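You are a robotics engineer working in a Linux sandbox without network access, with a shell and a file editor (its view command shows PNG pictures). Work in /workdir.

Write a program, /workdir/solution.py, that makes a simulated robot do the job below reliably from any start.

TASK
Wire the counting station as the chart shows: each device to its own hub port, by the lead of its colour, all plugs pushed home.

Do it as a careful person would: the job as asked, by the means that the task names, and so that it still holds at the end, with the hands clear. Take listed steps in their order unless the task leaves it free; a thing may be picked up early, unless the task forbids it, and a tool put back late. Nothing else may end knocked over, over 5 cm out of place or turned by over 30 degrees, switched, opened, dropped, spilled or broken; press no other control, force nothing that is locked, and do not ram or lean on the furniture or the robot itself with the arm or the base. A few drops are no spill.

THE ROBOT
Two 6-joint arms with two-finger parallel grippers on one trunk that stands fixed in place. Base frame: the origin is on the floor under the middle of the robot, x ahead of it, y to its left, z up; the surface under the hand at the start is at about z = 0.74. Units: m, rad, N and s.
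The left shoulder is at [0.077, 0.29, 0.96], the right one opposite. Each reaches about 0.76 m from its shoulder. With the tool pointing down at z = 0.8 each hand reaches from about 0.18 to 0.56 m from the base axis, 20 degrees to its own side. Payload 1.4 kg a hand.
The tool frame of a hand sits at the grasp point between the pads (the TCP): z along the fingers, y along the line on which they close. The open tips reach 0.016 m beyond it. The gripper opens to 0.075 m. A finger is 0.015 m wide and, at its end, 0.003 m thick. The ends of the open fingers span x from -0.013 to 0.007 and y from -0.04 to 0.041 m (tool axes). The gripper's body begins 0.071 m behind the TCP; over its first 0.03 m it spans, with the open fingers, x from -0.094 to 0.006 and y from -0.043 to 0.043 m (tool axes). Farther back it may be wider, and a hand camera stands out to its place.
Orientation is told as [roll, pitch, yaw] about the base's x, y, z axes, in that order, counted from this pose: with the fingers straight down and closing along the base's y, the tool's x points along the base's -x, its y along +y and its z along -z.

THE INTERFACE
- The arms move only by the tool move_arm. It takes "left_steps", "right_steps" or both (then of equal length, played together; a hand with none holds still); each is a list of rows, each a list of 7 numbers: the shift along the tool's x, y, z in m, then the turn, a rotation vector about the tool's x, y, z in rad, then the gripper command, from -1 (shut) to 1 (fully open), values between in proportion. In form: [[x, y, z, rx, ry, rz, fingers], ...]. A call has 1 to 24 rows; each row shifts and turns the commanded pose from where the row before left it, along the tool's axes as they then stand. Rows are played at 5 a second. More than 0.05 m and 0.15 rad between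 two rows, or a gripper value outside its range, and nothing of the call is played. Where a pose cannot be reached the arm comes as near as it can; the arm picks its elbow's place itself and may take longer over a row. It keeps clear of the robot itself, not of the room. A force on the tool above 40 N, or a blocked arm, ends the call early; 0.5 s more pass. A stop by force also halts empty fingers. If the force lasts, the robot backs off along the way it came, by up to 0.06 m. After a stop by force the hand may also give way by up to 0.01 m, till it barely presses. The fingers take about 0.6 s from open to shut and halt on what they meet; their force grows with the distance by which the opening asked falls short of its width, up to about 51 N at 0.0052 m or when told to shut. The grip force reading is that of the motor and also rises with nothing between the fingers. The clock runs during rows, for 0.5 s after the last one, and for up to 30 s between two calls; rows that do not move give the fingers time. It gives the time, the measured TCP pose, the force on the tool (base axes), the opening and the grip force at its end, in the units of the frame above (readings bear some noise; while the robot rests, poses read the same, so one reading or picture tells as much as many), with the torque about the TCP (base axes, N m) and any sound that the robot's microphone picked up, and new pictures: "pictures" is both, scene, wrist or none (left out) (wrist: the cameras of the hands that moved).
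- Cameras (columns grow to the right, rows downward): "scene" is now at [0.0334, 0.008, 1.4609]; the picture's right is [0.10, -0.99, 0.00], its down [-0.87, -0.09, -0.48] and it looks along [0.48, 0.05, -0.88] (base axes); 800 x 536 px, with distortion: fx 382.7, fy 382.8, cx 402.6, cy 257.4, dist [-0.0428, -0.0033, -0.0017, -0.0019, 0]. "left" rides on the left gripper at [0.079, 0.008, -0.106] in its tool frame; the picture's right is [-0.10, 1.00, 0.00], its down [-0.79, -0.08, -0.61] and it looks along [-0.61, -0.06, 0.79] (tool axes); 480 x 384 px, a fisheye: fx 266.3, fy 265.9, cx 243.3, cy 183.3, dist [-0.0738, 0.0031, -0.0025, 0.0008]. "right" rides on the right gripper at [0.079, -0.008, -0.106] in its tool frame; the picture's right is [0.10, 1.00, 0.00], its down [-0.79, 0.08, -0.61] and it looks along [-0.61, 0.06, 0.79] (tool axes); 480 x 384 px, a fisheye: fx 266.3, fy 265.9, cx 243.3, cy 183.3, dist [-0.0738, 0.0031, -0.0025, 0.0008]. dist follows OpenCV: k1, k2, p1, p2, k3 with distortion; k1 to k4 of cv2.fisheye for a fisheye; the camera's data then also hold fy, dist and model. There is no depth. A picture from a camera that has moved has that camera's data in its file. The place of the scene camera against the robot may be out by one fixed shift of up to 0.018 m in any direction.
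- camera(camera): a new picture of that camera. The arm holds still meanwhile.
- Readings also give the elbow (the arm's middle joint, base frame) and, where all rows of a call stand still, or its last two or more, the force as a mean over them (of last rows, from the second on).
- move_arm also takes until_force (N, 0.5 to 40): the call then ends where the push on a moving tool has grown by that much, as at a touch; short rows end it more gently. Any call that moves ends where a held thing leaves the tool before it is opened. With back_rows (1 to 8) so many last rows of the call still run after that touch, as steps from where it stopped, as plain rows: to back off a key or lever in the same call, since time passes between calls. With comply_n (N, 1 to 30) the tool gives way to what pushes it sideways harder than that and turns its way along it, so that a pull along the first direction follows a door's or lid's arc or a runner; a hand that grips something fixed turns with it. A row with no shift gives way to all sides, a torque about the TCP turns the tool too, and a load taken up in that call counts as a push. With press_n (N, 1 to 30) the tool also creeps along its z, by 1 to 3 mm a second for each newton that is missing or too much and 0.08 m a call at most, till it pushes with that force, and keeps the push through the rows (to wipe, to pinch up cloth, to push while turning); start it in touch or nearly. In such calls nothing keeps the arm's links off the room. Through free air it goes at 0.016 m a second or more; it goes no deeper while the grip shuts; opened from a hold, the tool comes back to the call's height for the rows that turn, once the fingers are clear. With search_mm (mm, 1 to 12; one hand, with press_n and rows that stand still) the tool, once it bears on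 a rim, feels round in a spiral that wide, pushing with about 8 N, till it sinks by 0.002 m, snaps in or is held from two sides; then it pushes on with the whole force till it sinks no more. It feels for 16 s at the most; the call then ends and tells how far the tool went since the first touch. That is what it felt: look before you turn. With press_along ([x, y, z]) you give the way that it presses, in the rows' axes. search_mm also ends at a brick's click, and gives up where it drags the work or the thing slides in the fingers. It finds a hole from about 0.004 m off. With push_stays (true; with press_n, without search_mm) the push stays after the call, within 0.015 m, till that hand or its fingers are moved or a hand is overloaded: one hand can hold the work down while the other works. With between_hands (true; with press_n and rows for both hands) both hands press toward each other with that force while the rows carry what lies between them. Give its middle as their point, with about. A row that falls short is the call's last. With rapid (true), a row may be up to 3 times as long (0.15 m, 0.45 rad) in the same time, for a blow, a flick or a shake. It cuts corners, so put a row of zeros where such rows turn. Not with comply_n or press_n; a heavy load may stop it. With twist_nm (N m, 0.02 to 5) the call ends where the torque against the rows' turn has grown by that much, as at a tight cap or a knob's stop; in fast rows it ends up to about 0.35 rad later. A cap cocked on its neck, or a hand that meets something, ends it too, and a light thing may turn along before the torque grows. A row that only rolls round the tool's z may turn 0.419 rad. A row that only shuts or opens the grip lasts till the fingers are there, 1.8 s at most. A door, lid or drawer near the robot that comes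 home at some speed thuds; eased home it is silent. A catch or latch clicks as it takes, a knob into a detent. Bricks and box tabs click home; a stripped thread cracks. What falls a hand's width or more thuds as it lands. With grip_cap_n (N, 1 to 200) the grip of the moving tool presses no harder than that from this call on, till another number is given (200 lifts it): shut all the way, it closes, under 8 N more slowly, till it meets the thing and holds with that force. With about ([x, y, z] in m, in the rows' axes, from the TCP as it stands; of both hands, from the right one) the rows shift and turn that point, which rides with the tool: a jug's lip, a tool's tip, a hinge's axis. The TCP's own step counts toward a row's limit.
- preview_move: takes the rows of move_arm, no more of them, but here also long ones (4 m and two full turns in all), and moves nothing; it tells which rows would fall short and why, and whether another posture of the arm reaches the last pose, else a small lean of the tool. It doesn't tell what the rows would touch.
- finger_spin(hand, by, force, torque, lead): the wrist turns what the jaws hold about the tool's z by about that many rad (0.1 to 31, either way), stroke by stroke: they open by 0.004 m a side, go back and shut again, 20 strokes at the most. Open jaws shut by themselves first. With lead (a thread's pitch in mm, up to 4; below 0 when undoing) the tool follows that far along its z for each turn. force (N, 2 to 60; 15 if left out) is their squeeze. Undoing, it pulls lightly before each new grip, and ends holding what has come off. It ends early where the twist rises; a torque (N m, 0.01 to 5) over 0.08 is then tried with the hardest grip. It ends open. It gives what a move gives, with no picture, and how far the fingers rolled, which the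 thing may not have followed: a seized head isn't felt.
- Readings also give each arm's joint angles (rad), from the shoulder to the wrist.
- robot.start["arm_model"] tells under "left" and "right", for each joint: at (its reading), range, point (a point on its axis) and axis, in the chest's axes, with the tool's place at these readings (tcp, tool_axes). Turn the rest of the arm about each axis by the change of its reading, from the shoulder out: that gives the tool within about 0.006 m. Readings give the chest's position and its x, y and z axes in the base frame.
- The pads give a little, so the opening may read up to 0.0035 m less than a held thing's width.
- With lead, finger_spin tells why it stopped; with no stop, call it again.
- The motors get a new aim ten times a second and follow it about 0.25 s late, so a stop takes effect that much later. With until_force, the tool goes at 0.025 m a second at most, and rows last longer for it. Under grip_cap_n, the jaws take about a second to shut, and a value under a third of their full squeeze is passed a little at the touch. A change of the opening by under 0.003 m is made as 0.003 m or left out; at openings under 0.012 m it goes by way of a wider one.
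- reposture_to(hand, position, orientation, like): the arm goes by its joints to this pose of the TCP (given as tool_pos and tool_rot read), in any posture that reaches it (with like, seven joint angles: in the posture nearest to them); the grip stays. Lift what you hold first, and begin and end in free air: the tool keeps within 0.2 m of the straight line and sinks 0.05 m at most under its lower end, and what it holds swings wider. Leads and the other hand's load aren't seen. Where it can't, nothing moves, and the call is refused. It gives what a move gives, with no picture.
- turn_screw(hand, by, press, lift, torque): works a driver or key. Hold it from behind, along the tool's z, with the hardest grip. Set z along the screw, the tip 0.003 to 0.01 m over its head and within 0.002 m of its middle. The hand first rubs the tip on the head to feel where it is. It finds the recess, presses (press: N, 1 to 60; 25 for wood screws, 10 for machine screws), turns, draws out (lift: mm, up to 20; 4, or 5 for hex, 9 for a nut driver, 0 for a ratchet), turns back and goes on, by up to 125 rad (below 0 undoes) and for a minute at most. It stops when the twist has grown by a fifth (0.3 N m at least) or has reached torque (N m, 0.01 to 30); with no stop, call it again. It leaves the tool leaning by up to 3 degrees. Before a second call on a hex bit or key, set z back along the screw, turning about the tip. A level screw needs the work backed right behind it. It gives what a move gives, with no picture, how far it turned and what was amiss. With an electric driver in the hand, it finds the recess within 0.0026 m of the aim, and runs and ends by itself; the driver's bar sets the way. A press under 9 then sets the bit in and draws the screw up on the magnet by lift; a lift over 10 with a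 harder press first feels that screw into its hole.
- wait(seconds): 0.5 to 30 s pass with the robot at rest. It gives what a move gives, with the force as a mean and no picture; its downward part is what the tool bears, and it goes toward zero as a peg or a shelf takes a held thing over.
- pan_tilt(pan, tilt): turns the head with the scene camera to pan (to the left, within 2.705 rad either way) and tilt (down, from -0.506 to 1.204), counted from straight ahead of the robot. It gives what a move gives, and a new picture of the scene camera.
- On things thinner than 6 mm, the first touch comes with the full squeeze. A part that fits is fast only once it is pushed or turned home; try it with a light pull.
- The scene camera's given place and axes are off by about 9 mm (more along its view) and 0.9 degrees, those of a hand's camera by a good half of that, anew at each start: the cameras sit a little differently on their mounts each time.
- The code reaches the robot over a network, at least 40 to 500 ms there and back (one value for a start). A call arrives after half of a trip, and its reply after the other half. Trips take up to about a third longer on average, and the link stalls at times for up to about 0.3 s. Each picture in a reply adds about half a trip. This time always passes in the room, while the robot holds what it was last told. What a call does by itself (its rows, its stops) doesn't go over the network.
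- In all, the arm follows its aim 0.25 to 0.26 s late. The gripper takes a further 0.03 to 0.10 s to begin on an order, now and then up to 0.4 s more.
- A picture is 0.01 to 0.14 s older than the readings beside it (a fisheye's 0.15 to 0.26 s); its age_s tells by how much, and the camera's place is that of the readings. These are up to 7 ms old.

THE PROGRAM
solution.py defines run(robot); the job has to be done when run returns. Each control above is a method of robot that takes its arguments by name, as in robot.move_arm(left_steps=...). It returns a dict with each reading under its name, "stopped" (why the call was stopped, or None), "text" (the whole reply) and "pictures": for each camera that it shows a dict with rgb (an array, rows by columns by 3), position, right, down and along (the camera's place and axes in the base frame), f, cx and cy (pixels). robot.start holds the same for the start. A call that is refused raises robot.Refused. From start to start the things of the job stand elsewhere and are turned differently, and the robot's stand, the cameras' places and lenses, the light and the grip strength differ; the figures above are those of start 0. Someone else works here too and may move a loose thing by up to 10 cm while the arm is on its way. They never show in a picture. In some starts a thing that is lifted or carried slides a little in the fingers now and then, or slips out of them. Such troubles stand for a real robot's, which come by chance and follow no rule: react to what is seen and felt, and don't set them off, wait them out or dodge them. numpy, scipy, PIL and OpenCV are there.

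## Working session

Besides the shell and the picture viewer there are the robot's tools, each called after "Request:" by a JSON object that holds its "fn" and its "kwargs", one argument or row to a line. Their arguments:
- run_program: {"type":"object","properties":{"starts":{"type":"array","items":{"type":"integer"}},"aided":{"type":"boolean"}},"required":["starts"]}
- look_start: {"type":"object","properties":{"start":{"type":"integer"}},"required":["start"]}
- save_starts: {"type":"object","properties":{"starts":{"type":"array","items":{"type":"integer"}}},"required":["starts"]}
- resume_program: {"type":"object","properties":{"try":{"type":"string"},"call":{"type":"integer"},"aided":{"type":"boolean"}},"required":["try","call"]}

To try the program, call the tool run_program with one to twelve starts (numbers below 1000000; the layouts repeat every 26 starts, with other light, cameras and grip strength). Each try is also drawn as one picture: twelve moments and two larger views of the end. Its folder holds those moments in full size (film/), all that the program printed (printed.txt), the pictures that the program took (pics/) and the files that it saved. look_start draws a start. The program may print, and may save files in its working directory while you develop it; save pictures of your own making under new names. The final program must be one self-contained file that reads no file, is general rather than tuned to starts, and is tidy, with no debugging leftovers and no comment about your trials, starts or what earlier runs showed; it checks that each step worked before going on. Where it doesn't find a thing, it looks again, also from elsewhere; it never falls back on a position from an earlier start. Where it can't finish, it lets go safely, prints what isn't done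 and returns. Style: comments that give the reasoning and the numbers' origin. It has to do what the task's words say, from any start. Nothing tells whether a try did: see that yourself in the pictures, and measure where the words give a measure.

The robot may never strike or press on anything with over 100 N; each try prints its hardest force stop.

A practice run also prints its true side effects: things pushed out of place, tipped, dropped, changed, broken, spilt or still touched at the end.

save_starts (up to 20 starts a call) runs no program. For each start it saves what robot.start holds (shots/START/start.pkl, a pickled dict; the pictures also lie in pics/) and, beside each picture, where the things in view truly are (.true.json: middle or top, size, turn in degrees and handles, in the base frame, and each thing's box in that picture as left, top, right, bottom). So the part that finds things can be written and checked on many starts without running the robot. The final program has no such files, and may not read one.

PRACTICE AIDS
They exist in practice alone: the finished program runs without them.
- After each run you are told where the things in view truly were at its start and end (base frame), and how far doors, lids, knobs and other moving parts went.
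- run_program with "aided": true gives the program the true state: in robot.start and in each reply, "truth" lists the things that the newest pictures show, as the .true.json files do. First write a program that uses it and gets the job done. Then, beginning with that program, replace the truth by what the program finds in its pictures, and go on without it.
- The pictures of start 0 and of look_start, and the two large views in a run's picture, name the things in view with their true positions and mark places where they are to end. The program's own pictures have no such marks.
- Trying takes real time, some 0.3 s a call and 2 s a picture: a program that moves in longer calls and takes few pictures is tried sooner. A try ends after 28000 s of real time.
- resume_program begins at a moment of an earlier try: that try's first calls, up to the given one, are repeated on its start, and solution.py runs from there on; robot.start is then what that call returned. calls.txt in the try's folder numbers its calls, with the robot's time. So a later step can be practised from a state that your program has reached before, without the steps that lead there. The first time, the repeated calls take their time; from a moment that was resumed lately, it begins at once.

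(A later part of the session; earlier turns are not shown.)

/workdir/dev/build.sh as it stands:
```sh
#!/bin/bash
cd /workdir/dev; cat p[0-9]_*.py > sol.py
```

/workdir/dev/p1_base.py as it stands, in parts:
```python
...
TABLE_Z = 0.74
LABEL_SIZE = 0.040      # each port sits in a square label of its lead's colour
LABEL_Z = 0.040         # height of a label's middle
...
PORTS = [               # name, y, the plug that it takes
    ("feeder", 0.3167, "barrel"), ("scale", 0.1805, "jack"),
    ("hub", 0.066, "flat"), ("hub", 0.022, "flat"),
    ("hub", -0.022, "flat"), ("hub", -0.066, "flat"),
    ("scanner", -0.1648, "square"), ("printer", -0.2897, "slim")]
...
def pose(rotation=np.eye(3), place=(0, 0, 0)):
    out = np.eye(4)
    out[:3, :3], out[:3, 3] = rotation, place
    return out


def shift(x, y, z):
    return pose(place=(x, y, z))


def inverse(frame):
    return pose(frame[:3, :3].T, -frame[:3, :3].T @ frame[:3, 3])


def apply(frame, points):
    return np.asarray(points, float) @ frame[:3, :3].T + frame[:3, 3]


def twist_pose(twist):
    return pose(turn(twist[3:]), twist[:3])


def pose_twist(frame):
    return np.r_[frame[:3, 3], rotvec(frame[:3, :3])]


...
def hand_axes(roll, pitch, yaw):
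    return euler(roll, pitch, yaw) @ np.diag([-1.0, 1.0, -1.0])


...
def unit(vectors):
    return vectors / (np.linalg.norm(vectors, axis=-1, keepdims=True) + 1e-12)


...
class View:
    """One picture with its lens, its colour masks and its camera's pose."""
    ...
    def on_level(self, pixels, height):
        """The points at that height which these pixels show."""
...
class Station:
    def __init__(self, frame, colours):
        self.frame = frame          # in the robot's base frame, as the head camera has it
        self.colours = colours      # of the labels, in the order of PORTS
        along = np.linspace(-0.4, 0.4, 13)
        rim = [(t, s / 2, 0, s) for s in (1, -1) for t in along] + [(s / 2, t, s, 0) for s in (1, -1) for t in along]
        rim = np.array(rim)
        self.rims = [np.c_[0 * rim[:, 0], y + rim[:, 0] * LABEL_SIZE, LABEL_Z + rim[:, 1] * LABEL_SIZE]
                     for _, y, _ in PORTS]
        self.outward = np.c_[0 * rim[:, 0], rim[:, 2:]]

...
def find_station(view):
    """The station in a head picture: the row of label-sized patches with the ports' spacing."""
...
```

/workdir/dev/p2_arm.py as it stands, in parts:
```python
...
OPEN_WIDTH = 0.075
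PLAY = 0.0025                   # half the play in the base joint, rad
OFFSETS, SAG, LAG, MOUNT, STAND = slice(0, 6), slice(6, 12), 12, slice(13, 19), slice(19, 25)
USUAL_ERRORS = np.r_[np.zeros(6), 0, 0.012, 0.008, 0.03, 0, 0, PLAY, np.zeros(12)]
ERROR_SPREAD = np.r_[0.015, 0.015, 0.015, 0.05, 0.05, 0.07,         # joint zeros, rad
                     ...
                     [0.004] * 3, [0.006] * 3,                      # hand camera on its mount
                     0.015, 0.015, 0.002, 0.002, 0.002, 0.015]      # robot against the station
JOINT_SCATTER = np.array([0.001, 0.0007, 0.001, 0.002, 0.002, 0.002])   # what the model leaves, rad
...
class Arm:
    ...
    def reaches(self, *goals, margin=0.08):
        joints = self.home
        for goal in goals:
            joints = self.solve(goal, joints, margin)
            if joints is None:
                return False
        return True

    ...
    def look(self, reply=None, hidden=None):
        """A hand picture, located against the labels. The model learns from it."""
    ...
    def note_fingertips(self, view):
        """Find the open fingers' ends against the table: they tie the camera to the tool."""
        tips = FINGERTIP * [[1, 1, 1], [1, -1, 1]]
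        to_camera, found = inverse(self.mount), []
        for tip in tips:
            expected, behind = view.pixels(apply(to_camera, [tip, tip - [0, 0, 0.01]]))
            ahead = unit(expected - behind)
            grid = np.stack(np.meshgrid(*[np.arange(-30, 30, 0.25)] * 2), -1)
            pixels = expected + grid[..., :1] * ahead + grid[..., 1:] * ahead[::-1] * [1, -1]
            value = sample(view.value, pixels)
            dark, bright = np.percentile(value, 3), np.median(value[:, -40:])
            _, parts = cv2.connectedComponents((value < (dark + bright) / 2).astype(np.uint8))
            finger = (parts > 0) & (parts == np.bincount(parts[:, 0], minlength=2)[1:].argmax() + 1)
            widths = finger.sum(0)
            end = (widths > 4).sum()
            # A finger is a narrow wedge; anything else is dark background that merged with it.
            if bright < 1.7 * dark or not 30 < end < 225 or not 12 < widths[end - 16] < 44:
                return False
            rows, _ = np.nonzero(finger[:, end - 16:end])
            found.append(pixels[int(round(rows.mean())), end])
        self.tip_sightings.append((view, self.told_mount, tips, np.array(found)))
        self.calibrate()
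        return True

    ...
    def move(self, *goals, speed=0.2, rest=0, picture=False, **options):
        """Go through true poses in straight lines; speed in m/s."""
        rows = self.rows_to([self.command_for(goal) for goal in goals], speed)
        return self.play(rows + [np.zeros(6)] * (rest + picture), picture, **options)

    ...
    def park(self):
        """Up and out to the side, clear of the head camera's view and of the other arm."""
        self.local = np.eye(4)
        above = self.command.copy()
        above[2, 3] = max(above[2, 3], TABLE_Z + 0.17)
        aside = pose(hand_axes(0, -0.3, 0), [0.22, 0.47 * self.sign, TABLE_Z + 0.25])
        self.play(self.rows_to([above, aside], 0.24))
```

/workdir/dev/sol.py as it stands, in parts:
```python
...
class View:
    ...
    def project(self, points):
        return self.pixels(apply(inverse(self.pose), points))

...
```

```bash
cd /workdir; python3 - <<'EOF'
import re
p='dev/p1_base.py';s=open(p).read()
s=s.replace("LABEL_SIZE = 0.040      # each port sits in a square label of its lead's colour","LABEL_SIZE = (0.0397, 0.0408)   # each port sits in a label of its lead's colour\nLABEL_DEPTH = 0.0005    # a label's thickness; from above, its upper edge is seen at the back")
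s=s.replace('0.3167','0.3172').replace('0.1805','0.1806').replace('-0.1648','-0.1651').replace('-0.2897','-0.2904')
s=s.replace("""        self.rims = [np.c_[0 * rim[:, 0], y + rim[:, 0] * LABEL_SIZE, LABEL_Z + rim[:, 1] * LABEL_SIZE]
                     for _, y, _ in PORTS]""","""        self.rims = [np.c_[(rim[:, 1] + 0.5) * LABEL_DEPTH, [y, LABEL_Z] + rim[:, :2] * LABEL_SIZE]
                     for _, y, _ in PORTS]""")
open(p,'w').write(s)
p='dev/p2_arm.py';s=open(p).read()
s=s.replace("0, 0.012, 0.008, 0.03, 0, 0, PLAY","0, 0.009, 0.002, 0.03, 0.06, 0, PLAY").replace("0.015, 0.015, 0.002, 0.002, 0.002, 0.015]","0.015, 0.015, 0.003, 0.004, 0.003, 0.015]")
s=s.replace("""            ahead = unit(expected - behind)
""","""            ahead = unit(expected - behind)
            if not -0.24 < view.on_level(expected, 0)[0, 0] < -0.03:
                return False
""")
open(p,'w').write(s)
EOF
cat > dev/harness.py <<'EOF'
import sys,pickle,time,traceback
sys.path.insert(0,'/workdir/dev')
import sol
from sol import *
np.set_printoptions(linewidth=200,suppress=True)
REC=[]
VERB=True
def show(P):
    R=P[:3,:3]@np.diag([-1.,1,-1]);return '%s %s'%((P[:3,3]*1000).round(1),np.degrees(Rotation.from_matrix(R).as_euler('xyz')).round(1))
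def log(kind,arm,x):
    if kind=='look':
        REC.append(dict(kind='look',side=arm.side,pic=x.lens,pose=x.pose.copy(),tool=arm.pose,mount=arm.mount,width=arm.width,marks=x.marks,errors=arm.errors.copy()))
        if VERB: print('  look',len(REC)-1,arm.side,'marks',x.marks,'local',(pose_twist(inverse(arm.pose)@arm.local@arm.pose)*1000).round(1))
    elif VERB:
        print('  %.1f'%x['t'],arm.side[0],show(arm.pose),'lag',((arm.read[:3,3]-arm.command[:3,3])*1000).round(1),'F',arm.force.round(1),'w',arm.width,x['stopped'] or '',*[ '%s=%s'%(k,x[k]) for k in x if k not in ('stopped','text','t','pictures','truth') and not k.startswith(('left','right','chest','head'))])
def setup(robot,sides=('left','right')):
    arms={h:Arm(robot,h,log) for h in ('left','right')}
    for a in arms.values(): a.opening=OPEN_WIDTH;a.park()
    v=View(robot.camera(camera='scene')['pictures']['scene']);S=find_station(v)
    REC.append(dict(kind='scene',pic=v.lens,pose=v.pose.copy()))
    for h,a in arms.items():
        a.station=S;a.base=inverse(S.frame)
        if h not in sides: continue
        s=a.sign
        for x,y,z,p,w in ((-.15,.14,.11,-.5,-.2),(-.14,.22,.06,-.55,-.9),(-.15,.0,.06,-.4,.8),(-.11,.06,.11,-.1,0),(-.07,.05,.05,-.65,0)):
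            a.local=np.eye(4)
            vv=a.look(a.move(pose(hand_axes(0,p,w*s),[x,y*s,z]),picture=True));print('tips',a.note_fingertips(vv), a.tip_sightings[-1][3].ravel().round(1) if a.tip_sightings else '')
        print(np.degrees(a.errors[:13]).round(2),(a.errors[13:]*1000).round(1))
        a.park()
    return arms,S,v
def save(**k):
    pickle.dump((REC,k),open('rec.pkl','wb'))
def true_plugs(reply,S,arm):
    W=twist_pose(arm.errors[STAND])@arm.base
    return {t['name']:(apply(W,t['centre']),t['yaw'],t['tilt']) for t in reply['truth'] if 'plug' in t['name']}
EOF
dev/build.sh
cat > solution.py <<'EOF'
import sys; sys.path.insert(0,'/workdir/dev')
from harness import *
def run(robot):
    arms,S,v=setup(robot)
    r=robot.camera(camera='scene')
    for h,names in (('left',['red flat plug','red square plug','green flat plug','green barrel plug']),('right',['blue flat plug','blue jack plug','yellow flat plug','yellow slim plug'])):
        a=arms[h];tp=true_plugs(r,S,a)
        for n in names[1::2]+names[:1]:
            c,yaw,_=tp[n];print(n,c,yaw)
            for pitch,w in ((0,0),(-0.3,1.2),(-0.6,-1.4),(-0.6,0.0)):
                R=hand_axes(0,pitch,w*a.sign)
                off=R@[-0.05 if pitch==0 else -0.02,0,0];off[2]=0
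                P=pose(R,[c[0]+off[0],c[1]+off[1],0.035])
                P[0,3]=min(P[0,3],-0.085)
                if not a.reaches(P): print('no');continue
                a.local=np.eye(4)
                a.move(shift(0,0,0.04)@P);a.look(a.move(P,picture=True));REC[-1]['name']=n;REC[-1]['c']=c;a.move(shift(0,0,0.04)@P)
        # touch the table
        for pitch in (-0.6,-0.3):
            P=pose(hand_axes(0,pitch,0),[-0.17,0.24*a.sign,0.03]);a.opening=0.03;a.move(shift(0,0,0.04)@P);a.look(a.move(P,picture=True))
            for k in range(10):
                a.move(shift(0,0,-0.008-0.002*k)@P,speed=0.02)
            a.move(shift(0,0,0.04)@P)
        a.opening=0.075;a.park()
    save()
EOF
```

```text
(no output)
```

Request:
{"fn": "run_program", "kwargs": {
  "starts": [3],
  "aided": true
}}

```text
start 3: the program ran to its end; ended at 227 s after 139 calls; force stops 0; side effects: none; picture: runs/005_start3/film.png
truly, at the start (base frame, m): green lead middle [0.515, 0.461, 0.742]; green flat plug middle [0.387, 0.405, 0.745], turned 104.0 degrees; green barrel plug middle [0.376, 0.452, 0.745], turned 104.0 degrees; blue lead middle [0.372, -0.198, 0.742]; blue flat plug middle [0.365, -0.103, 0.745], turned -10.0 degrees; blue jack plug middle [0.413, -0.11, 0.745], turned -10.0 degrees; red lead middle [0.398, 0.213, 0.742]; red flat plug middle [0.415, 0.123, 0.745], turned 176.0 degrees; red square plug middle [0.367, 0.125, 0.746], turned 176.0 degrees; yellow lead middle [0.55, -0.385, 0.742]; yellow flat plug middle [0.436, -0.454, 0.745], turned 111.0 degrees; yellow slim plug middle [0.42, -0.409, 0.744], turned 111.0 degrees; blank block middle [0.378, -0.591, 0.75], turned -13.0 degrees; figure five block middle [0.436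, -0.591, 0.752], turned -84.0 degrees; letter f block middle [0.376, -0.649, 0.752], turned -78.0 degrees; letter r block middle [0.439, -0.644, 0.752], turned -76.0 degrees
truly, at the end (base frame, m): green lead middle [0.515, 0.461, 0.742]; green flat plug middle [0.387, 0.405, 0.745], turned 104.0 degrees; green barrel plug middle [0.376, 0.452, 0.745], turned 104.0 degrees; blue lead middle [0.372, -0.198, 0.742]; blue flat plug middle [0.365, -0.103, 0.745], turned -10.0 degrees; blue jack plug middle [0.413, -0.11, 0.745], turned -10.0 degrees; red lead middle [0.398, 0.213, 0.742]; red flat plug middle [0.415, 0.123, 0.745], turned 176.0 degrees; red square plug middle [0.367, 0.125, 0.746], turned 176.0 degrees; yellow lead middle [0.55, -0.385, 0.742]; yellow flat plug middle [0.436, -0.454, 0.745], turned 111.0 degrees; yellow slim plug middle [0.42, -0.409, 0.744], turned 111.0 degrees; blank block middle [0.378, -0.591, 0.75], turned -13.0 degrees; figure five block middle [0.436, -0.591, 0.752], turned -84.0 degrees; letter f block middle [0.376, -0.649, 0.752], turned -78.0 degrees; letter r block middle [0.439, -0.644, 0.752], turned -76.0 degrees
 -34.6  -0.4] lag [30.3 46.1  4.1] F [-1.2 -0.5  0.9] w 0.0302 
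  202.9 r [-139.4 -193.3   21.3] [  0.4 -34.6  -0.4] lag [30.  46.9  4. ] F [ 0.3 -0.7  1.1] w 0.0302 
  203.8 r [-139.7 -193.2   19.2] [  0.3 -34.5  -0.4] lag [30.  46.5  3.8] F [-0.7 -0.1 -0.1] w 0.0302 
  204.8 r [-138.9 -193.1   17.8] [  0.3 -34.6  -0.4] lag [30.6 47.   4.4] F [-2.5 -0.3  4.6] w 0.0304 
  205.7 r [-139.  -193.    17.7] [  0.4 -34.7  -0.4] lag [30.5 47.1  6.4] F [-2.4 -0.2  5.7] w 0.0304 
  206.7 r [-139.6 -193.2   17.4] [  0.4 -35.   -0.4] lag [30.2 46.4  8.1] F [-6.6  0.3 13.3] w 0.0304 
  207.6 r [-139.4 -193.3   17.3] [  0.3 -35.   -0.4] lag [30.2 46.7 10.1] F [-8.  -1.5 17.2] w 0.0304 
  208.5 r [-139.1 -193.9   17.1] [  0.3 -35.1  -0.5] lag [30.2 46.6 11.9] F [-10.4  -0.9  22.6] w 0.0304 
  209.5 r [-139.1 -194.    16.9] [  0.2 -35.4  -0.4] lag [30.1 46.5 13.7] F [-11.7  -3.7  26.8] w 0.03 
  210.6 r [-141.3 -195.    66.4] [ -0.1 -34.4  -0.1] lag [28.9 43.9 -3.3] F [-0.3  0.1 -0.6] w 0.0302 
  212.0 r [-140.9 -193.3   69.1] [  0.2 -17.8  -0.3] lag [28.9 46.6 -0.1] F [-0.8  0.4 -0.7] w 0.0302 
  213.3 r [-138.6 -192.9   30.9] [  0.2 -17.7  -0.4] lag [31.1 47.   1.8] F [-0.8  0.4  0.5] w 0.0302 
  look 37 right marks 232 local [-0.   0.1 -0.3 -0.5 -0.5  0.8]
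  214.8 r [-138.4 -192.9   22.5] [  0.2 -17.7  -0.4] lag [31.2 47.5  1.4] F [ 0.8 -0.4  0.3] w 0.0302 
  215.8 r [-138.6 -192.8   19.9] [  0.1 -17.6  -0.4] lag [31.1 47.2  0.8] F [-1.2  0.5  0.5] w 0.0302 
  216.7 r [-138.2 -192.6   18.7] [  0.2 -17.7  -0.4] lag [31.5 47.4  1.6] F [-1.1  0.4  4.9] w 0.0302 
  217.7 r [-138.2 -192.6   18.6] [  0.2 -17.7  -0.5] lag [31.3 47.7  3.6] F [-0.9 -0.5  5.1] w 0.0302 
  218.6 r [-138.2 -192.6   18.5] [  0.1 -17.7  -0.5] lag [31.4 47.4  5.5] F [-1.6 -2.3  8.2] w 0.0302 
  219.6 r [-138.2 -192.6   18.3] [  0.1 -17.7  -0.5] lag [31.3 47.4  7.3] F [-3.2 -1.9 11.1] w 0.0302 
  220.5 r [-138.2 -192.6   18.2] [  0.1 -17.7  -0.5] lag [31.3 47.4  9.2] F [-4.4 -2.1 12.8] w 0.0302 
  221.4 r [-138.2 -192.6   17.8] [  0.1 -17.7  -0.3] lag [31.7 46.7 10.9] F [-4.1 -1.7 16.6] w 0.0302 
  222.4 r [-138.  -193.1   17.8] [  0.1 -17.7  -0.4] lag [31.3 47.4 12.8] F [-4.5 -1.2 19.3] w 0.0302 
  223.4 r [-138.  -193.    17.7] [  0.1 -17.7  -0.4] lag [31.4 47.  14.7] F [-6.3 -3.3 21.9] w 0.0302 
  224.5 r [-143.4 -195.2   65.8] [  0.  -17.3  -0.2] lag [26.6 44.3 -3.6] F [-0.1 -0.2 -1. ] w 0.0302 
  227.0 r [-207.5 -432.6  249.2] [ -1.7 -15.   -0.3] lag [29.9 47.2 -3.1] F [ 0.2 -0.6  0.1] w 0.075
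```

```bash
cd /workdir; cut -c1-200 runs/005_start3/printed.txt | head -150
```

```text
  2.5 l [216.8 467.1 988.2] [ -0.5 -16.6   0. ] lag [-3.4 -2.3 -0.7] F [-1.2 -1.3 -0.8] w 0.075 
  4.0 r [ 222.3 -469.8  988.7] [  0.1 -16.6   0.1] lag [ 2.1 -0.4 -0.2] F [0.8 0.5 0.2] w 0.075 
  7.6 l [-152.   144.   110.6] [ -0.1 -28.4 -11.4] lag [-2.7  2.7  0.6] F [-0.2  0.4  0.5] w 0.075 
  look 1 left marks 340 local [-0.  -0.   0.   0.  -0.1  0. ]
tips False 
  9.7 l [-139.1  216.6   62.4] [  0.4 -31.7 -51.8] lag [ 1.3 -2.   2.3] F [-0.4  0.7  1.8] w 0.075 
  look 2 left marks 264 local [-0.   0.3 -0.1 -1.2  0.2 -0.3]
tips False 
  13.5 l [-147.3    1.6   60.8] [ -0.4 -23.1  46.1] lag [1.6 0.6 0.8] F [-0.8  0.9 -0.2] w 0.075 
  look 3 left marks 208 local [ 0.1 -0.1 -0.1  0.3  0.1  0.2]
tips True [316.3 162.1 175.5 173. ]
  16.0 l [-110.4   57.3  112.4] [-0.1 -5.9  0.1] lag [ 0.4 -1.4  2.3] F [-1.4  0.1  0.5] w 0.075 
  look 4 left marks 313 local [ 0.1  0.1  0.  -0.4  0.2  1.8]
tips True [290.4 162.9 175.5 172.6]
  17.9 l [-67.3  49.8  53.9] [ -1.1 -37.2   1.2] lag [ 1.1 -2.3  4. ] F [-0.6 -1.1  0.1] w 0.075 
  look 5 left marks 330 local [-1.  -1.8  0.4  5.8 -1.7  0.1]
tips False [290.4 162.9 175.5 172.6]
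[-0.63 -0.44  1.29 -4.09 -0.62 -2.42  0.    1.15  0.17 -3.44  3.17 -0.04  0.18] [  3.8  -5.1  -9.7   6.3  -7.9   1.7   9.6 -13.8   3.9   2.7  -1.3  13.7]
  21.4 l [-240.3  458.7  247.8] [  2.9 -19.4  -1.8] lag [-0.5  0.9 -2.2] F [-0.7 -0.7 -1.1] w 0.075 
  24.4 r [-149.8 -143.8  111.2] [  0.1 -28.3  11.2] lag [-0.6 -2.5  1.2] F [-1.1 -0.4  0. ] w 0.075 
  look 6 right marks 315 local [-0.  -0.  -0.   0.1 -0.   0. ]
tips False 
  26.7 r [-139.9 -218.    62.2] [ -0.3 -31.7  51.9] lag [0.5 0.7 2.2] F [ 0.4 -0.   0. ] w 0.075 
  look 7 right marks 245 local [-0.  -0.3 -0.1  1.3  0.2  1.1]
tips True [314.1 165.3 176.5 153.4]
  30.4 r [-146.6   -3.8   61.7] [  0.2 -23.  -46.2] lag [ 2.3 -2.8  1.7] F [-1.9 -2.2 -0.8] w 0.075 
  look 8 right marks 212 local [ 0.2  0.2 -0.1 -1.1 -0.3 -1.8]
tips True [314.1 165.2 176.3 153.2]
  32.9 r [-111.1  -59.1  110.4] [ 0.2 -6.   0. ] lag [-0.2 -0.1  0.4] F [-0.4  0.3  0.2] w 0.075 
  look 9 right marks 273 local [ 0.4 -0.1 -0.2  1.6  0.4 -1.4]
tips True [314.2 165.4 176.4 153.8]
  34.8 r [-65.5 -50.8  54. ] [  0.8 -37.3  -1.2] lag [3.1 0.9 4.2] F [ 0.9  0.4 -0.1] w 0.075 
  look 10 right marks 331 local [ 0.1  0.3 -0.  -0.8  0.5  0.6]
tips False [314.2 165.4 176.4 153.8]
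[ 0.2  -0.01  0.57 -0.27  2.62  0.42  0.    0.91  0.27  4.49  4.45  0.01  0.15] [-0.4 -1.  -3.5  2.1 -3.2 -4.8 13.6  1.4  5.2 -2.2  1.6  7.2]
  38.4 r [-239.6 -477.1  252.4] [ -0.9 -14.8  -0.1] lag [-0.4  0.7  0.5] F [-0.1  0.1 -0.2] w 0.075 
red square plug [-0.09565222  0.1043758   0.01007353] 176.0
  41.7 l [-84.9 109.2  75.4] [ 0.  -0.3  0.3] lag [-0.9  2.8  0.3] F [-1.   0.1 -1.4] w 0.075 
  43.0 l [-84.7 106.8  36.8] [ 0.  -0.3  0.3] lag [0.3 2.4 1.7] F [ 0.1  0.5 -0.8] w 0.075 
  look 11 left marks 179 local [ 0.3  0.2  1.3 -3.7 -1.1  2. ]
  44.3 l [-86.4 106.   70.1] [0.3 0.2 0. ] lag [-1.3  1.6 -4.9] F [-0.3  0.3 -0.5] w 0.075 
  46.9 l [-87.6 121.7  73.7] [ -0.  -16.9  68.8] lag [ 1.1 -0.6 -1.3] F [0.7 0.5 0. ] w 0.075 
  48.2 l [-88.9 121.5  38.8] [ -0.  -16.9  68.8] lag [-0.2 -0.6  3.8] F [ 0.6 -0.5 -1.3] w 0.075 
  look 12 left marks 74 local [-0.9  0.6  0.3 -2.3 -3.6 -1.9]
  49.3 l [-91.2 123.3  74.1] [  0.2 -17.1  68.5] lag [-1.5  2.9 -0.9] F [ 0.6  0.1 -1.4] w 0.075 
  53.9 l [-94.2  88.1  75.7] [  0.1 -34.3 -80.1] lag [-1.3  0.   0.6] F [-0.9  0.5 -0.2] w 0.075 
  55.2 l [-93.9  88.   37.4] [  0.1 -34.2 -79.9] lag [-1.  -0.   2.4] F [-0.1 -0.6  0.5] w 0.075 
  look 13 left marks 102 local [-0.8 -4.1  0.7 10.4 -3.  -3. ]
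  56.5 l [-95.8  86.   72.8] [ -0.2 -34.5 -80.6] lag [-2.9 -2.  -2.3] F [ 1.3  0.7 -0.3] w 0.075 
  59.3 l [-84.2 107.2  76.1] [ -0.4 -34.6   0.4] lag [-0.3  0.8  1. ] F [ 0.8  0.4 -0.2] w 0.075 
  60.6 l [-84.6 104.8  36.5] [ -0.4 -34.4   0.4] lag [0.3 0.4 1.5] F [0.  0.3 0.4] w 0.075 
  look 14 left marks 242 local [-0.5 -0.9  0.7  2.5 -0.9  0. ]
  61.9 l [-87.4 104.7  71.3] [ -0.2 -34.    0.2] lag [-2.4  0.3 -3.7] F [-0.1  0.2 -1.5] w 0.075 
green barrel plug [-0.09114244  0.43147005  0.00996412] 104.0
  64.3 l [-85.7 428.1  73.7] [-0.1 -0.   0. ] lag [-1.6 -1.3 -1.3] F [-1.8 -0.5  0.8] w 0.075 
  65.6 l [-83.4 431.   37.2] [-0.  -0.1 -0.3] lag [ 1.5 -0.5  2.2] F [-0.9  0.1  0.1] w 0.075 
  look 15 left marks 42 local [ 0.   1.9  0.4 -6.8 -0.4 -1.2]
  66.9 l [-87.1 430.7  71.6] [-0.2  0.5 -0.2] lag [-2.1 -0.8 -3.4] F [-0.7  0.3 -0.8] w 0.075 
  69.5 l [-84.2 446.4  73.1] [  0.2 -16.8  68.1] lag [ 0.7 -2.9 -1.7] F [2.2 1.1 0.1] w 0.075 
  70.7 l [-84. 448.  37.] [ -0.1 -17.   68.4] lag [ 1.  -1.3  2.1] F [0.5 0.8 0.1] w 0.075 
  look 16 left marks 0 local [0. 0. 0. 0. 0. 0.]
  72.0 l [-86.7 447.   71.1] [  0.2 -16.8  68.4] lag [-1.7 -2.3 -3.8] F [ 0.1  0.9 -0.5] w 0.075 
no
  74.7 l [-85.4 431.5  73.2] [ -0.1 -33.9   0.2] lag [-0.4  0.1 -1.7] F [-0.6 -1.3  1.2] w 0.075 
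  76.0 l [-85.5 431.3  36.8] [  0.  -34.2   0.1] lag [-0.5 -0.2  1.8] F [0.4 0.2 0.5] w 0.075 
  look 17 left marks 95 local [ 0.4  2.2 -0.1 -4.7  0.8  0.5]
  77.3 l [-88.2 432.4  70.5] [  0.1 -33.9   0.4] lag [-2.3 -1.  -4.4] F [0.6 0.3 0.2] w 0.075 
red flat plug [-0.047628    0.10303771  0.00913337] 176.0
  79.7 l [-85.2 105.4  75.1] [ 0.2 -0.1 -0.3] lag [-0.2  2.3  0.1] F [-0.6  0.  -0.3] w 0.075 
  80.8 l [-83.5 104.   35.9] [ 0.2 -0.1 -0.3] lag [1.4 0.9 0.9] F [-0.2  0.5 -0.4] w 0.075 
  look 18 left marks 171 local [ 0.2 -0.8  0.1 -0.3  0.   1.7]
  82.1 l [-87.2 104.2  71.4] [ 0.4  0.2 -0.4] lag [-2.1  1.1 -3.5] F [0.5 0.2 0. ] w 0.075 
  84.8 l [-85.5 121.9  73.8] [  0.1 -16.9  68.9] lag [-0.6  1.1 -1.2] F [ 1.1 -1.   0.2] w 0.075 
  85.9 l [-84.8 119.6  39. ] [ -0.3 -16.9  68.8] lag [ 0.2 -1.2  3.9] F [-0.2  0.8  0. ] w 0.075 
  look 19 left marks 134 local [-2.8  0.3  0.6 -2.3 -4.2 -1.2]
  87.0 l [-86.1 120.3  73.2] [  0.3 -17.1  68.7] lag [-1.1 -0.5 -1.7] F [-0.2 -0.2 -0.2] w 0.075 
  91.5 l [-89.2  84.3  75.3] [  0.1 -34.5 -80.3] lag [-3.1 -0.6  0.1] F [-1.3  0.2 -0.1] w 0.075 
  92.7 l [-87.5  84.6  37.5] [ -0.3 -34.2 -80. ] lag [-2.5 -2.   2.5] F [0.5 0.5 1.1] w 0.075 
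  look 20 left marks 133 local [-0.7 -3.1  0.6  8.1 -2.4 -3.1]
  93.8 l [-88.2  84.6  72.8] [ -0.2 -34.6 -80.1] lag [-3.1 -2.1 -2.3] F [ 1.  -0.7 -0.1] w 0.075 
  96.5 l [-85.4 104.8  75.9] [ -0.2 -34.5   0.2] lag [-1.5 -0.2  0.9] F [-0.1  1.6  1.2] w 0.075 
  97.6 l [-83.8 102.2  37.4] [ -0.2 -34.3   0.2] lag [ 1.2 -0.9  2.4] F [ 0.4 -0.9  0.1] w 0.075 
  look 21 left marks 246 local [-0.3 -0.6  0.2  2.2 -1.2  0.1]
  98.8 l [-85.4 103.2  72.7] [ -0.4 -34.2   0.2] lag [-0.4  0.1 -2.2] F [-0.2  0.7 -0.6] w 0.075 
  100.1 l [-142.7  191.8   70.1] [ -0.3 -34.5  -0.1] lag [ 28.5 -44.5   1.2] F [ 1.  -1.  -0.3] w 0.0304 
  101.0 l [-143.4  192.2   65.7] [ -0.4 -34.4   0.2] lag [ 27.3 -45.5  35.9] F [-1.   0.2 -0.4] w 0.0304 
  look 22 left marks 331 local [-0.5 -0.3 -0.4  0.8 -2.4 -0.7]
  102.6 l [-142.1  191.8   59.3] [ -0.4 -34.5   0.3] lag [ 28.5 -45.9  37.5] F [0.3 0.2 1.7] w 0.0304 
  103.5 l [-142.4  192.1   57.3] [ -0.4 -34.4   0.3] lag [ 28.2 -45.6  37.5] F [-0.2 -1.3  1.1] w 0.0304 
  104.4 l [-141.8  192.1   55.4] [ -0.4 -34.4   0.3] lag [ 28.8 -45.5  37.6] F [ 0.5 -0.7  1. ] w 0.0304 
  105.4 l [-142.2  192.2   54. ] [ -0.3 -34.4   0.3] lag [ 28.4 -45.4  38.1] F [-0.1  0.7  0.6] w 0.0304 
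  106.3 l [-142.6  192.3   52.3] [ -0.4 -34.4   0.3] lag [ 28.  -45.3  38.4] F [-0.  -0.4 -0.6] w 0.0304 
  107.3 l [-143.   192.6   50.2] [ -0.3 -34.4   0.3] lag [ 27.6 -45.   38.3] F [ 0.6 -0.1  0.3] w 0.0304 
  108.3 l [-142.4  192.8   47.4] [ -0.3 -34.4   0.3] lag [ 28.1 -44.9  37.5] F [ 0.4 -0.1  1.8] w 0.0304 
  109.2 l [-142.9  193.2   45.9] [ -0.3 -34.3   0.3] lag [ 27.4 -45.1  38. ] F [-0.6  0.6  0.6] w 0.0304 
  110.2 l [-142.6  192.1   44.1] [ -0.3 -34.4  -0.2] lag [ 28.  -45.   38.2] F [-0.3  0.3  0.5] w 0.0304 
  111.1 l [-142.5  192.9   42.8] [ -0.3 -34.5  -0.1] lag [ 27.6 -45.8  38.8] F [-0.9 -0.3 -0.1] w 0.0304 
  112.3 l [-144.7  193.9  104.4] [ -0.2 -34.1   0.1] lag [ 25.6 -44.5  35.1] F [ 0.3 -0.2 -0.6] w 0.0304 
  113.6 l [-144.6  190.8  106.1] [ -0.2 -17.4  -0.6] lag [ 26.3 -45.4  36.5] F [-1.1  1.1 -0.6] w 0.0304 
  114.7 l [-142.4  191.3   69.2] [ -0.3 -17.4  -0.3] lag [ 28.1 -46.4  39.5] F [ 0.9 -0.4 -0.4] w 0.0304 
  look 23 left marks 331 local [ 0.7  0.3  0.  -0.6  2.3 -2.1]
  116.0 l [-141.8  192.1   60.8] [ -0.2 -17.3  -0.2] lag [ 28.3 -45.8  39.3] F [-0.3 -0.9 -0.1] w 0.0304 
  117.0 l [-142.4  192.3   59.3] [ -0.2 -17.3  -0.2] lag [ 27.7 -45.6  39.8] F [0.  0.3 0.7] w 0.0304 
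  118.0 l [-141.7  192.1   56.3] [ -0.2 -17.3  -0.2] lag [ 28.5 -45.8  38.7] F [ 1.  -0.9 -0.1] w 0.0304 
  118.9 l [-142.3  192.2   53.7] [ -0.2 -17.3  -0.2] lag [ 27.8 -45.7  38.1] F [-0.3  1.4  0.9] w 0.0304 
  119.8 l [-142.6  192.4   51.4] [ -0.2 -17.3  -0.2] lag [ 27.5 -45.5  37.9] F [ 0.4 -0.1  0.4] w 0.0304 
  120.8 l [-142.6  192.    49.6] [ -0.2 -17.2  -0.2] lag [ 27.5 -45.9  38.1] F [ 0.4 -1.2 -0.3] w 0.0304 
  121.7 l [-141.9  192.2   48.3] [ -0.2 -17.3  -0.2] lag [ 28.2 -45.7  38.7] F [0.8 0.3 0.3] w 0.0304 
  122.7 l [-142.3  192.1   45.7] [ -0.2 -17.3  -0.2] lag [ 27.8 -45.7  38.1] F [ 0.3 -0.8 -0.2] w 0.0304 
  123.6 l [-142.   192.4   43.6] [ -0.2 -17.3  -0.2] lag [ 28.1 -45.5  38.1] F [-1.1  0.5 -0.3] w 0.0304 
  124.5 l [-142.3  192.9   42.5] [ -0.2 -17.3  -0. ] lag [ 27.6 -45.6  38.8] F [ 0.1 -0.2  0.4] w 0.0304 
  125.7 l [-145.3  193.8  100.8] [ -0.1 -17.   -0.2] lag [ 25.  -43.5  31.5] F [-1.3  0.1 -0.3] w 0.0304 
  128.0 l [-208.8  423.6  292.3] [  2.4 -19.9  -1.5] lag [ 30.6 -42.3  36.8] F [-1.  -0.5 -1.7] w 0.075 
blue jack plug [-0.04319773 -0.11437644  0.01052182] -10.0
  130.9 r [ -84.1 -118.3   74.3] [ 0.  -0.5 -0.5] lag [-0.  -2.4 -0.8] F [-2.5 -0.7  1. ] w 0.075 
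  132.5 r [ -84.7 -115.4   37.2] [ 0.1 -0.4  0. ] lag [ 0.3 -1.   2.2] F [ 0.9 -0.4 -0.4] w 0.075 
  look 24 right marks 195 local [-0.2  0.2  0.1  0.4 -0.4  2.2]
  133.8 r [ -86.1 -115.4   71.6] [-0.4  0.2 -0.2] lag [-1.1 -0.9 -3.5] F [1.5 0.2 0.2] w 0.075 
  136.4 r [ -83.9 -132.1   73.9] [  0.1 -17.  -68.8] lag [ 1.2  0.1 -1. ] F [ 0.5 -0.2  0.5] w 0.075 
  137.7 r [ -84.5 -130.6   37.8] [  0.3 -16.9 -68.8] lag [0.5 1.5 2.9] F [ 0.2 -0.5  0.2] w 0.075 
  look 25 right marks 121 local [ 0.3 -0.6  0.6  2.2  1.4 -1.8]
  139.1 r [ -87.3 -131.6   72.9] [ -0.3 -16.8 -68.5] lag [-2.3  0.7 -2.1] F [ 0.2 -0.6 -0.2] w 0.075 
  143.8 r [-86.4 -96.4  77. ] [ -0.3 -34.3  80.5] lag [-0.4  0.2  2. ] F [-0.2 -0.8  0.2] w 0.075 
  145.1 r [-83.7 -97.8  38.4] [ -0.3 -34.4  80.5] lag [1.3 0.3 3.4] F [ 0.2  1.3 -0.1] w 0.075 
  look 26 right marks 118 local [-0.1 -0.1 -0.1  0.7  0.6 -0.3]
  146.4 r [-86.3 -98.9  72.5] [  0.2 -34.2  80.1] lag [-1.3 -0.8 -2.6] F [-0.6  0.1 -0.7] w 0.075 
  149.2 r [ -83.7 -116.7   75.6] [  0.3 -34.3  -0.1] lag [ 0.4 -0.8  0.6] F [-1.4 -1.6 -0.5] w 0.075 
  150.5 r [ -84.9 -114.4   38.2] [  0.4 -34.5  -0.5] lag [ 0.  -0.1  3.2] F [ 0.3 -0.6  0. ] w 0.075 
  look 27 right marks 248 local [ 0.2  0.2  0.2 -0.4  0.6  0. ]
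  151.8 r [ -86.  -114.5   74.6] [  0.3 -34.1  -0.3] lag [-0.6 -0.7 -0.4] F [-0.9 -0.6 -0.2] w 0.075 
yellow slim plug [-0.03405747 -0.41332014  0.01017583] 111.0
  154.2 r [ -85.7 -411.3   76.5] [ 0.2 -0.2  0.1] lag [-0.9  1.1  1.6] F [-1.3  0.3  0.7] w 0.075 
  155.5 r [ -83.4 -413.3   37.6] [ 0.1 -0.2  0.1] lag [1.5 0.  2.6] F [ 0.3 -0.3 -0.3] w 0.075 
  look 28 right marks 56 local [ 0.  -0.1  0.   0.5  0.1 -0.3]
  156.8 r [ -86.3 -412.1   72.2] [ 0.2  0.3 -0.1] lag [-1.1  1.9 -2.8] F [-0.4  0.4 -2.1] w 0.075 
  159.4 r [ -85.2 -429.6   73.2] [ -0.3 -16.4 -67.9] lag [-0.4  1.  -1.8] F [ 0.9  0.7 -0.2] w 0.075 
  160.7 r [ -84.5 -430.1   37. ] [  0.3 -17.  -68.7] lag [0.5 1.1 2.1] F [-1.   0.9 -0.4] w 0.075 
  look 29 right marks 0 local [0. 0. 0. 0. 0. 0.]
  162.0 r [ -86.9 -430.5   72.8] [  0.1 -16.7 -68.8] lag [-1.8  0.7 -2.2] F [ 0.6  0.5 -1.1] w 0.075 
  166.5 r [ -85.2 -396.6   75.2] [ -0.2 -34.6  80. ] lag [-0.2  0.4  0.3] F [-0.5 -0.2  0.3] w 0.075 
  167.8 r [ -83.6 -397.8   37.7] [ -0.4 -34.7  80.2] lag [ 1.4 -0.8  2.8] F [0.5 0.1 0. ] w 0.075 
  look 30 right marks 33 local [-0.1  0.1 -0.1  0.  -0.5  0.8]
  169.0 r [ -86.3 -396.4   71.1] [  0.2 -34.8  79.7] lag [-1.2  0.5 -3.9] F [-0.1  0.2  0.2] w 0.075 
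  171.7 r [ -85.5 -415.1   73.7] [  0.5 -34.2  -0.3] lag [-0.  -0.3 -1.3] F [-0.7 -0.7  0.1] w 0.075 
  173.1 r [ -85.  -413.5   35.6] [  0.2 -34.9  -0. ] lag [ 0.  -0.2  0.6] F [-0.8 -0.4  0.4] w 0.075 
  look 31 right marks 79 local [ 0.5 -0.2  0.   0.9  1.7  1.9]
  174.4 r [ -86.  -412.8   73.1] [  0.5 -34.3  -0.4] lag [-1.   0.5 -1.9] F [ 0.5  0.4 -0.9] w 0.075 
blue flat plug [-0.09124658 -0.10772034  0.01058343] -10.0
  176.7 r [ -82.7 -109.8   77.3] [ 0.1 -0.3 -0.3] lag [ 2.3 -2.1  2.4] F [-1.9 -1.3  0.4] w 0.075 
  178.1 r [ -82.9 -108.5   39.5] [ 0.2 -0.3 -0.1] lag [ 2.  -0.9  4.6] F [ 0.1 -0.5 -0.1] w 0.075 
```

```bash
cd /workdir; grep -n -v "move_arm$" runs/005_start3/calls.txt | head -20; sed -n 48,56p runs/005_start3/calls.txt; cat > tmp/crop.py <<'EOF'
import sys,pickle; sys.path.insert(0,'/workdir/dev')
from sol import *
REC,k=pickle.load(open('runs/005_start3/rec.pkl','rb'))
T=[]
for r in REC:
    if 'name' in r:
        v=View(r['pic']);v.pose=r['pose'];c=r['c']
        for dy in (0,):
            u=v.project(c+[0,dy,-0.004]);im=cv2.getRectSubPix(r['pic']['rgb'],(130,110),(float(u[0]),float(u[1])))
            T.append(cv2.resize(im[::-1,::-1,::-1],None,fx=3,fy=3,interpolation=cv2.INTER_CUBIC))
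while len(T)%5: T.append(T[0]*0)
cv2.imwrite('tmp/m.png',np.vstack([np.hstack(T[i:i+5]) for i in range(0,len(T),5)]))
EOF
python3 tmp/crop.py
```

```text
3:3 4.2 s camera
16:16 38.6 s camera
48 97.6 s move_arm
49 98.8 s move_arm
50 100.1 s move_arm
51 101.0 s move_arm
52 102.6 s move_arm
53 103.5 s move_arm
54 104.4 s move_arm
55 105.4 s move_arm
56 106.3 s move_arm
```

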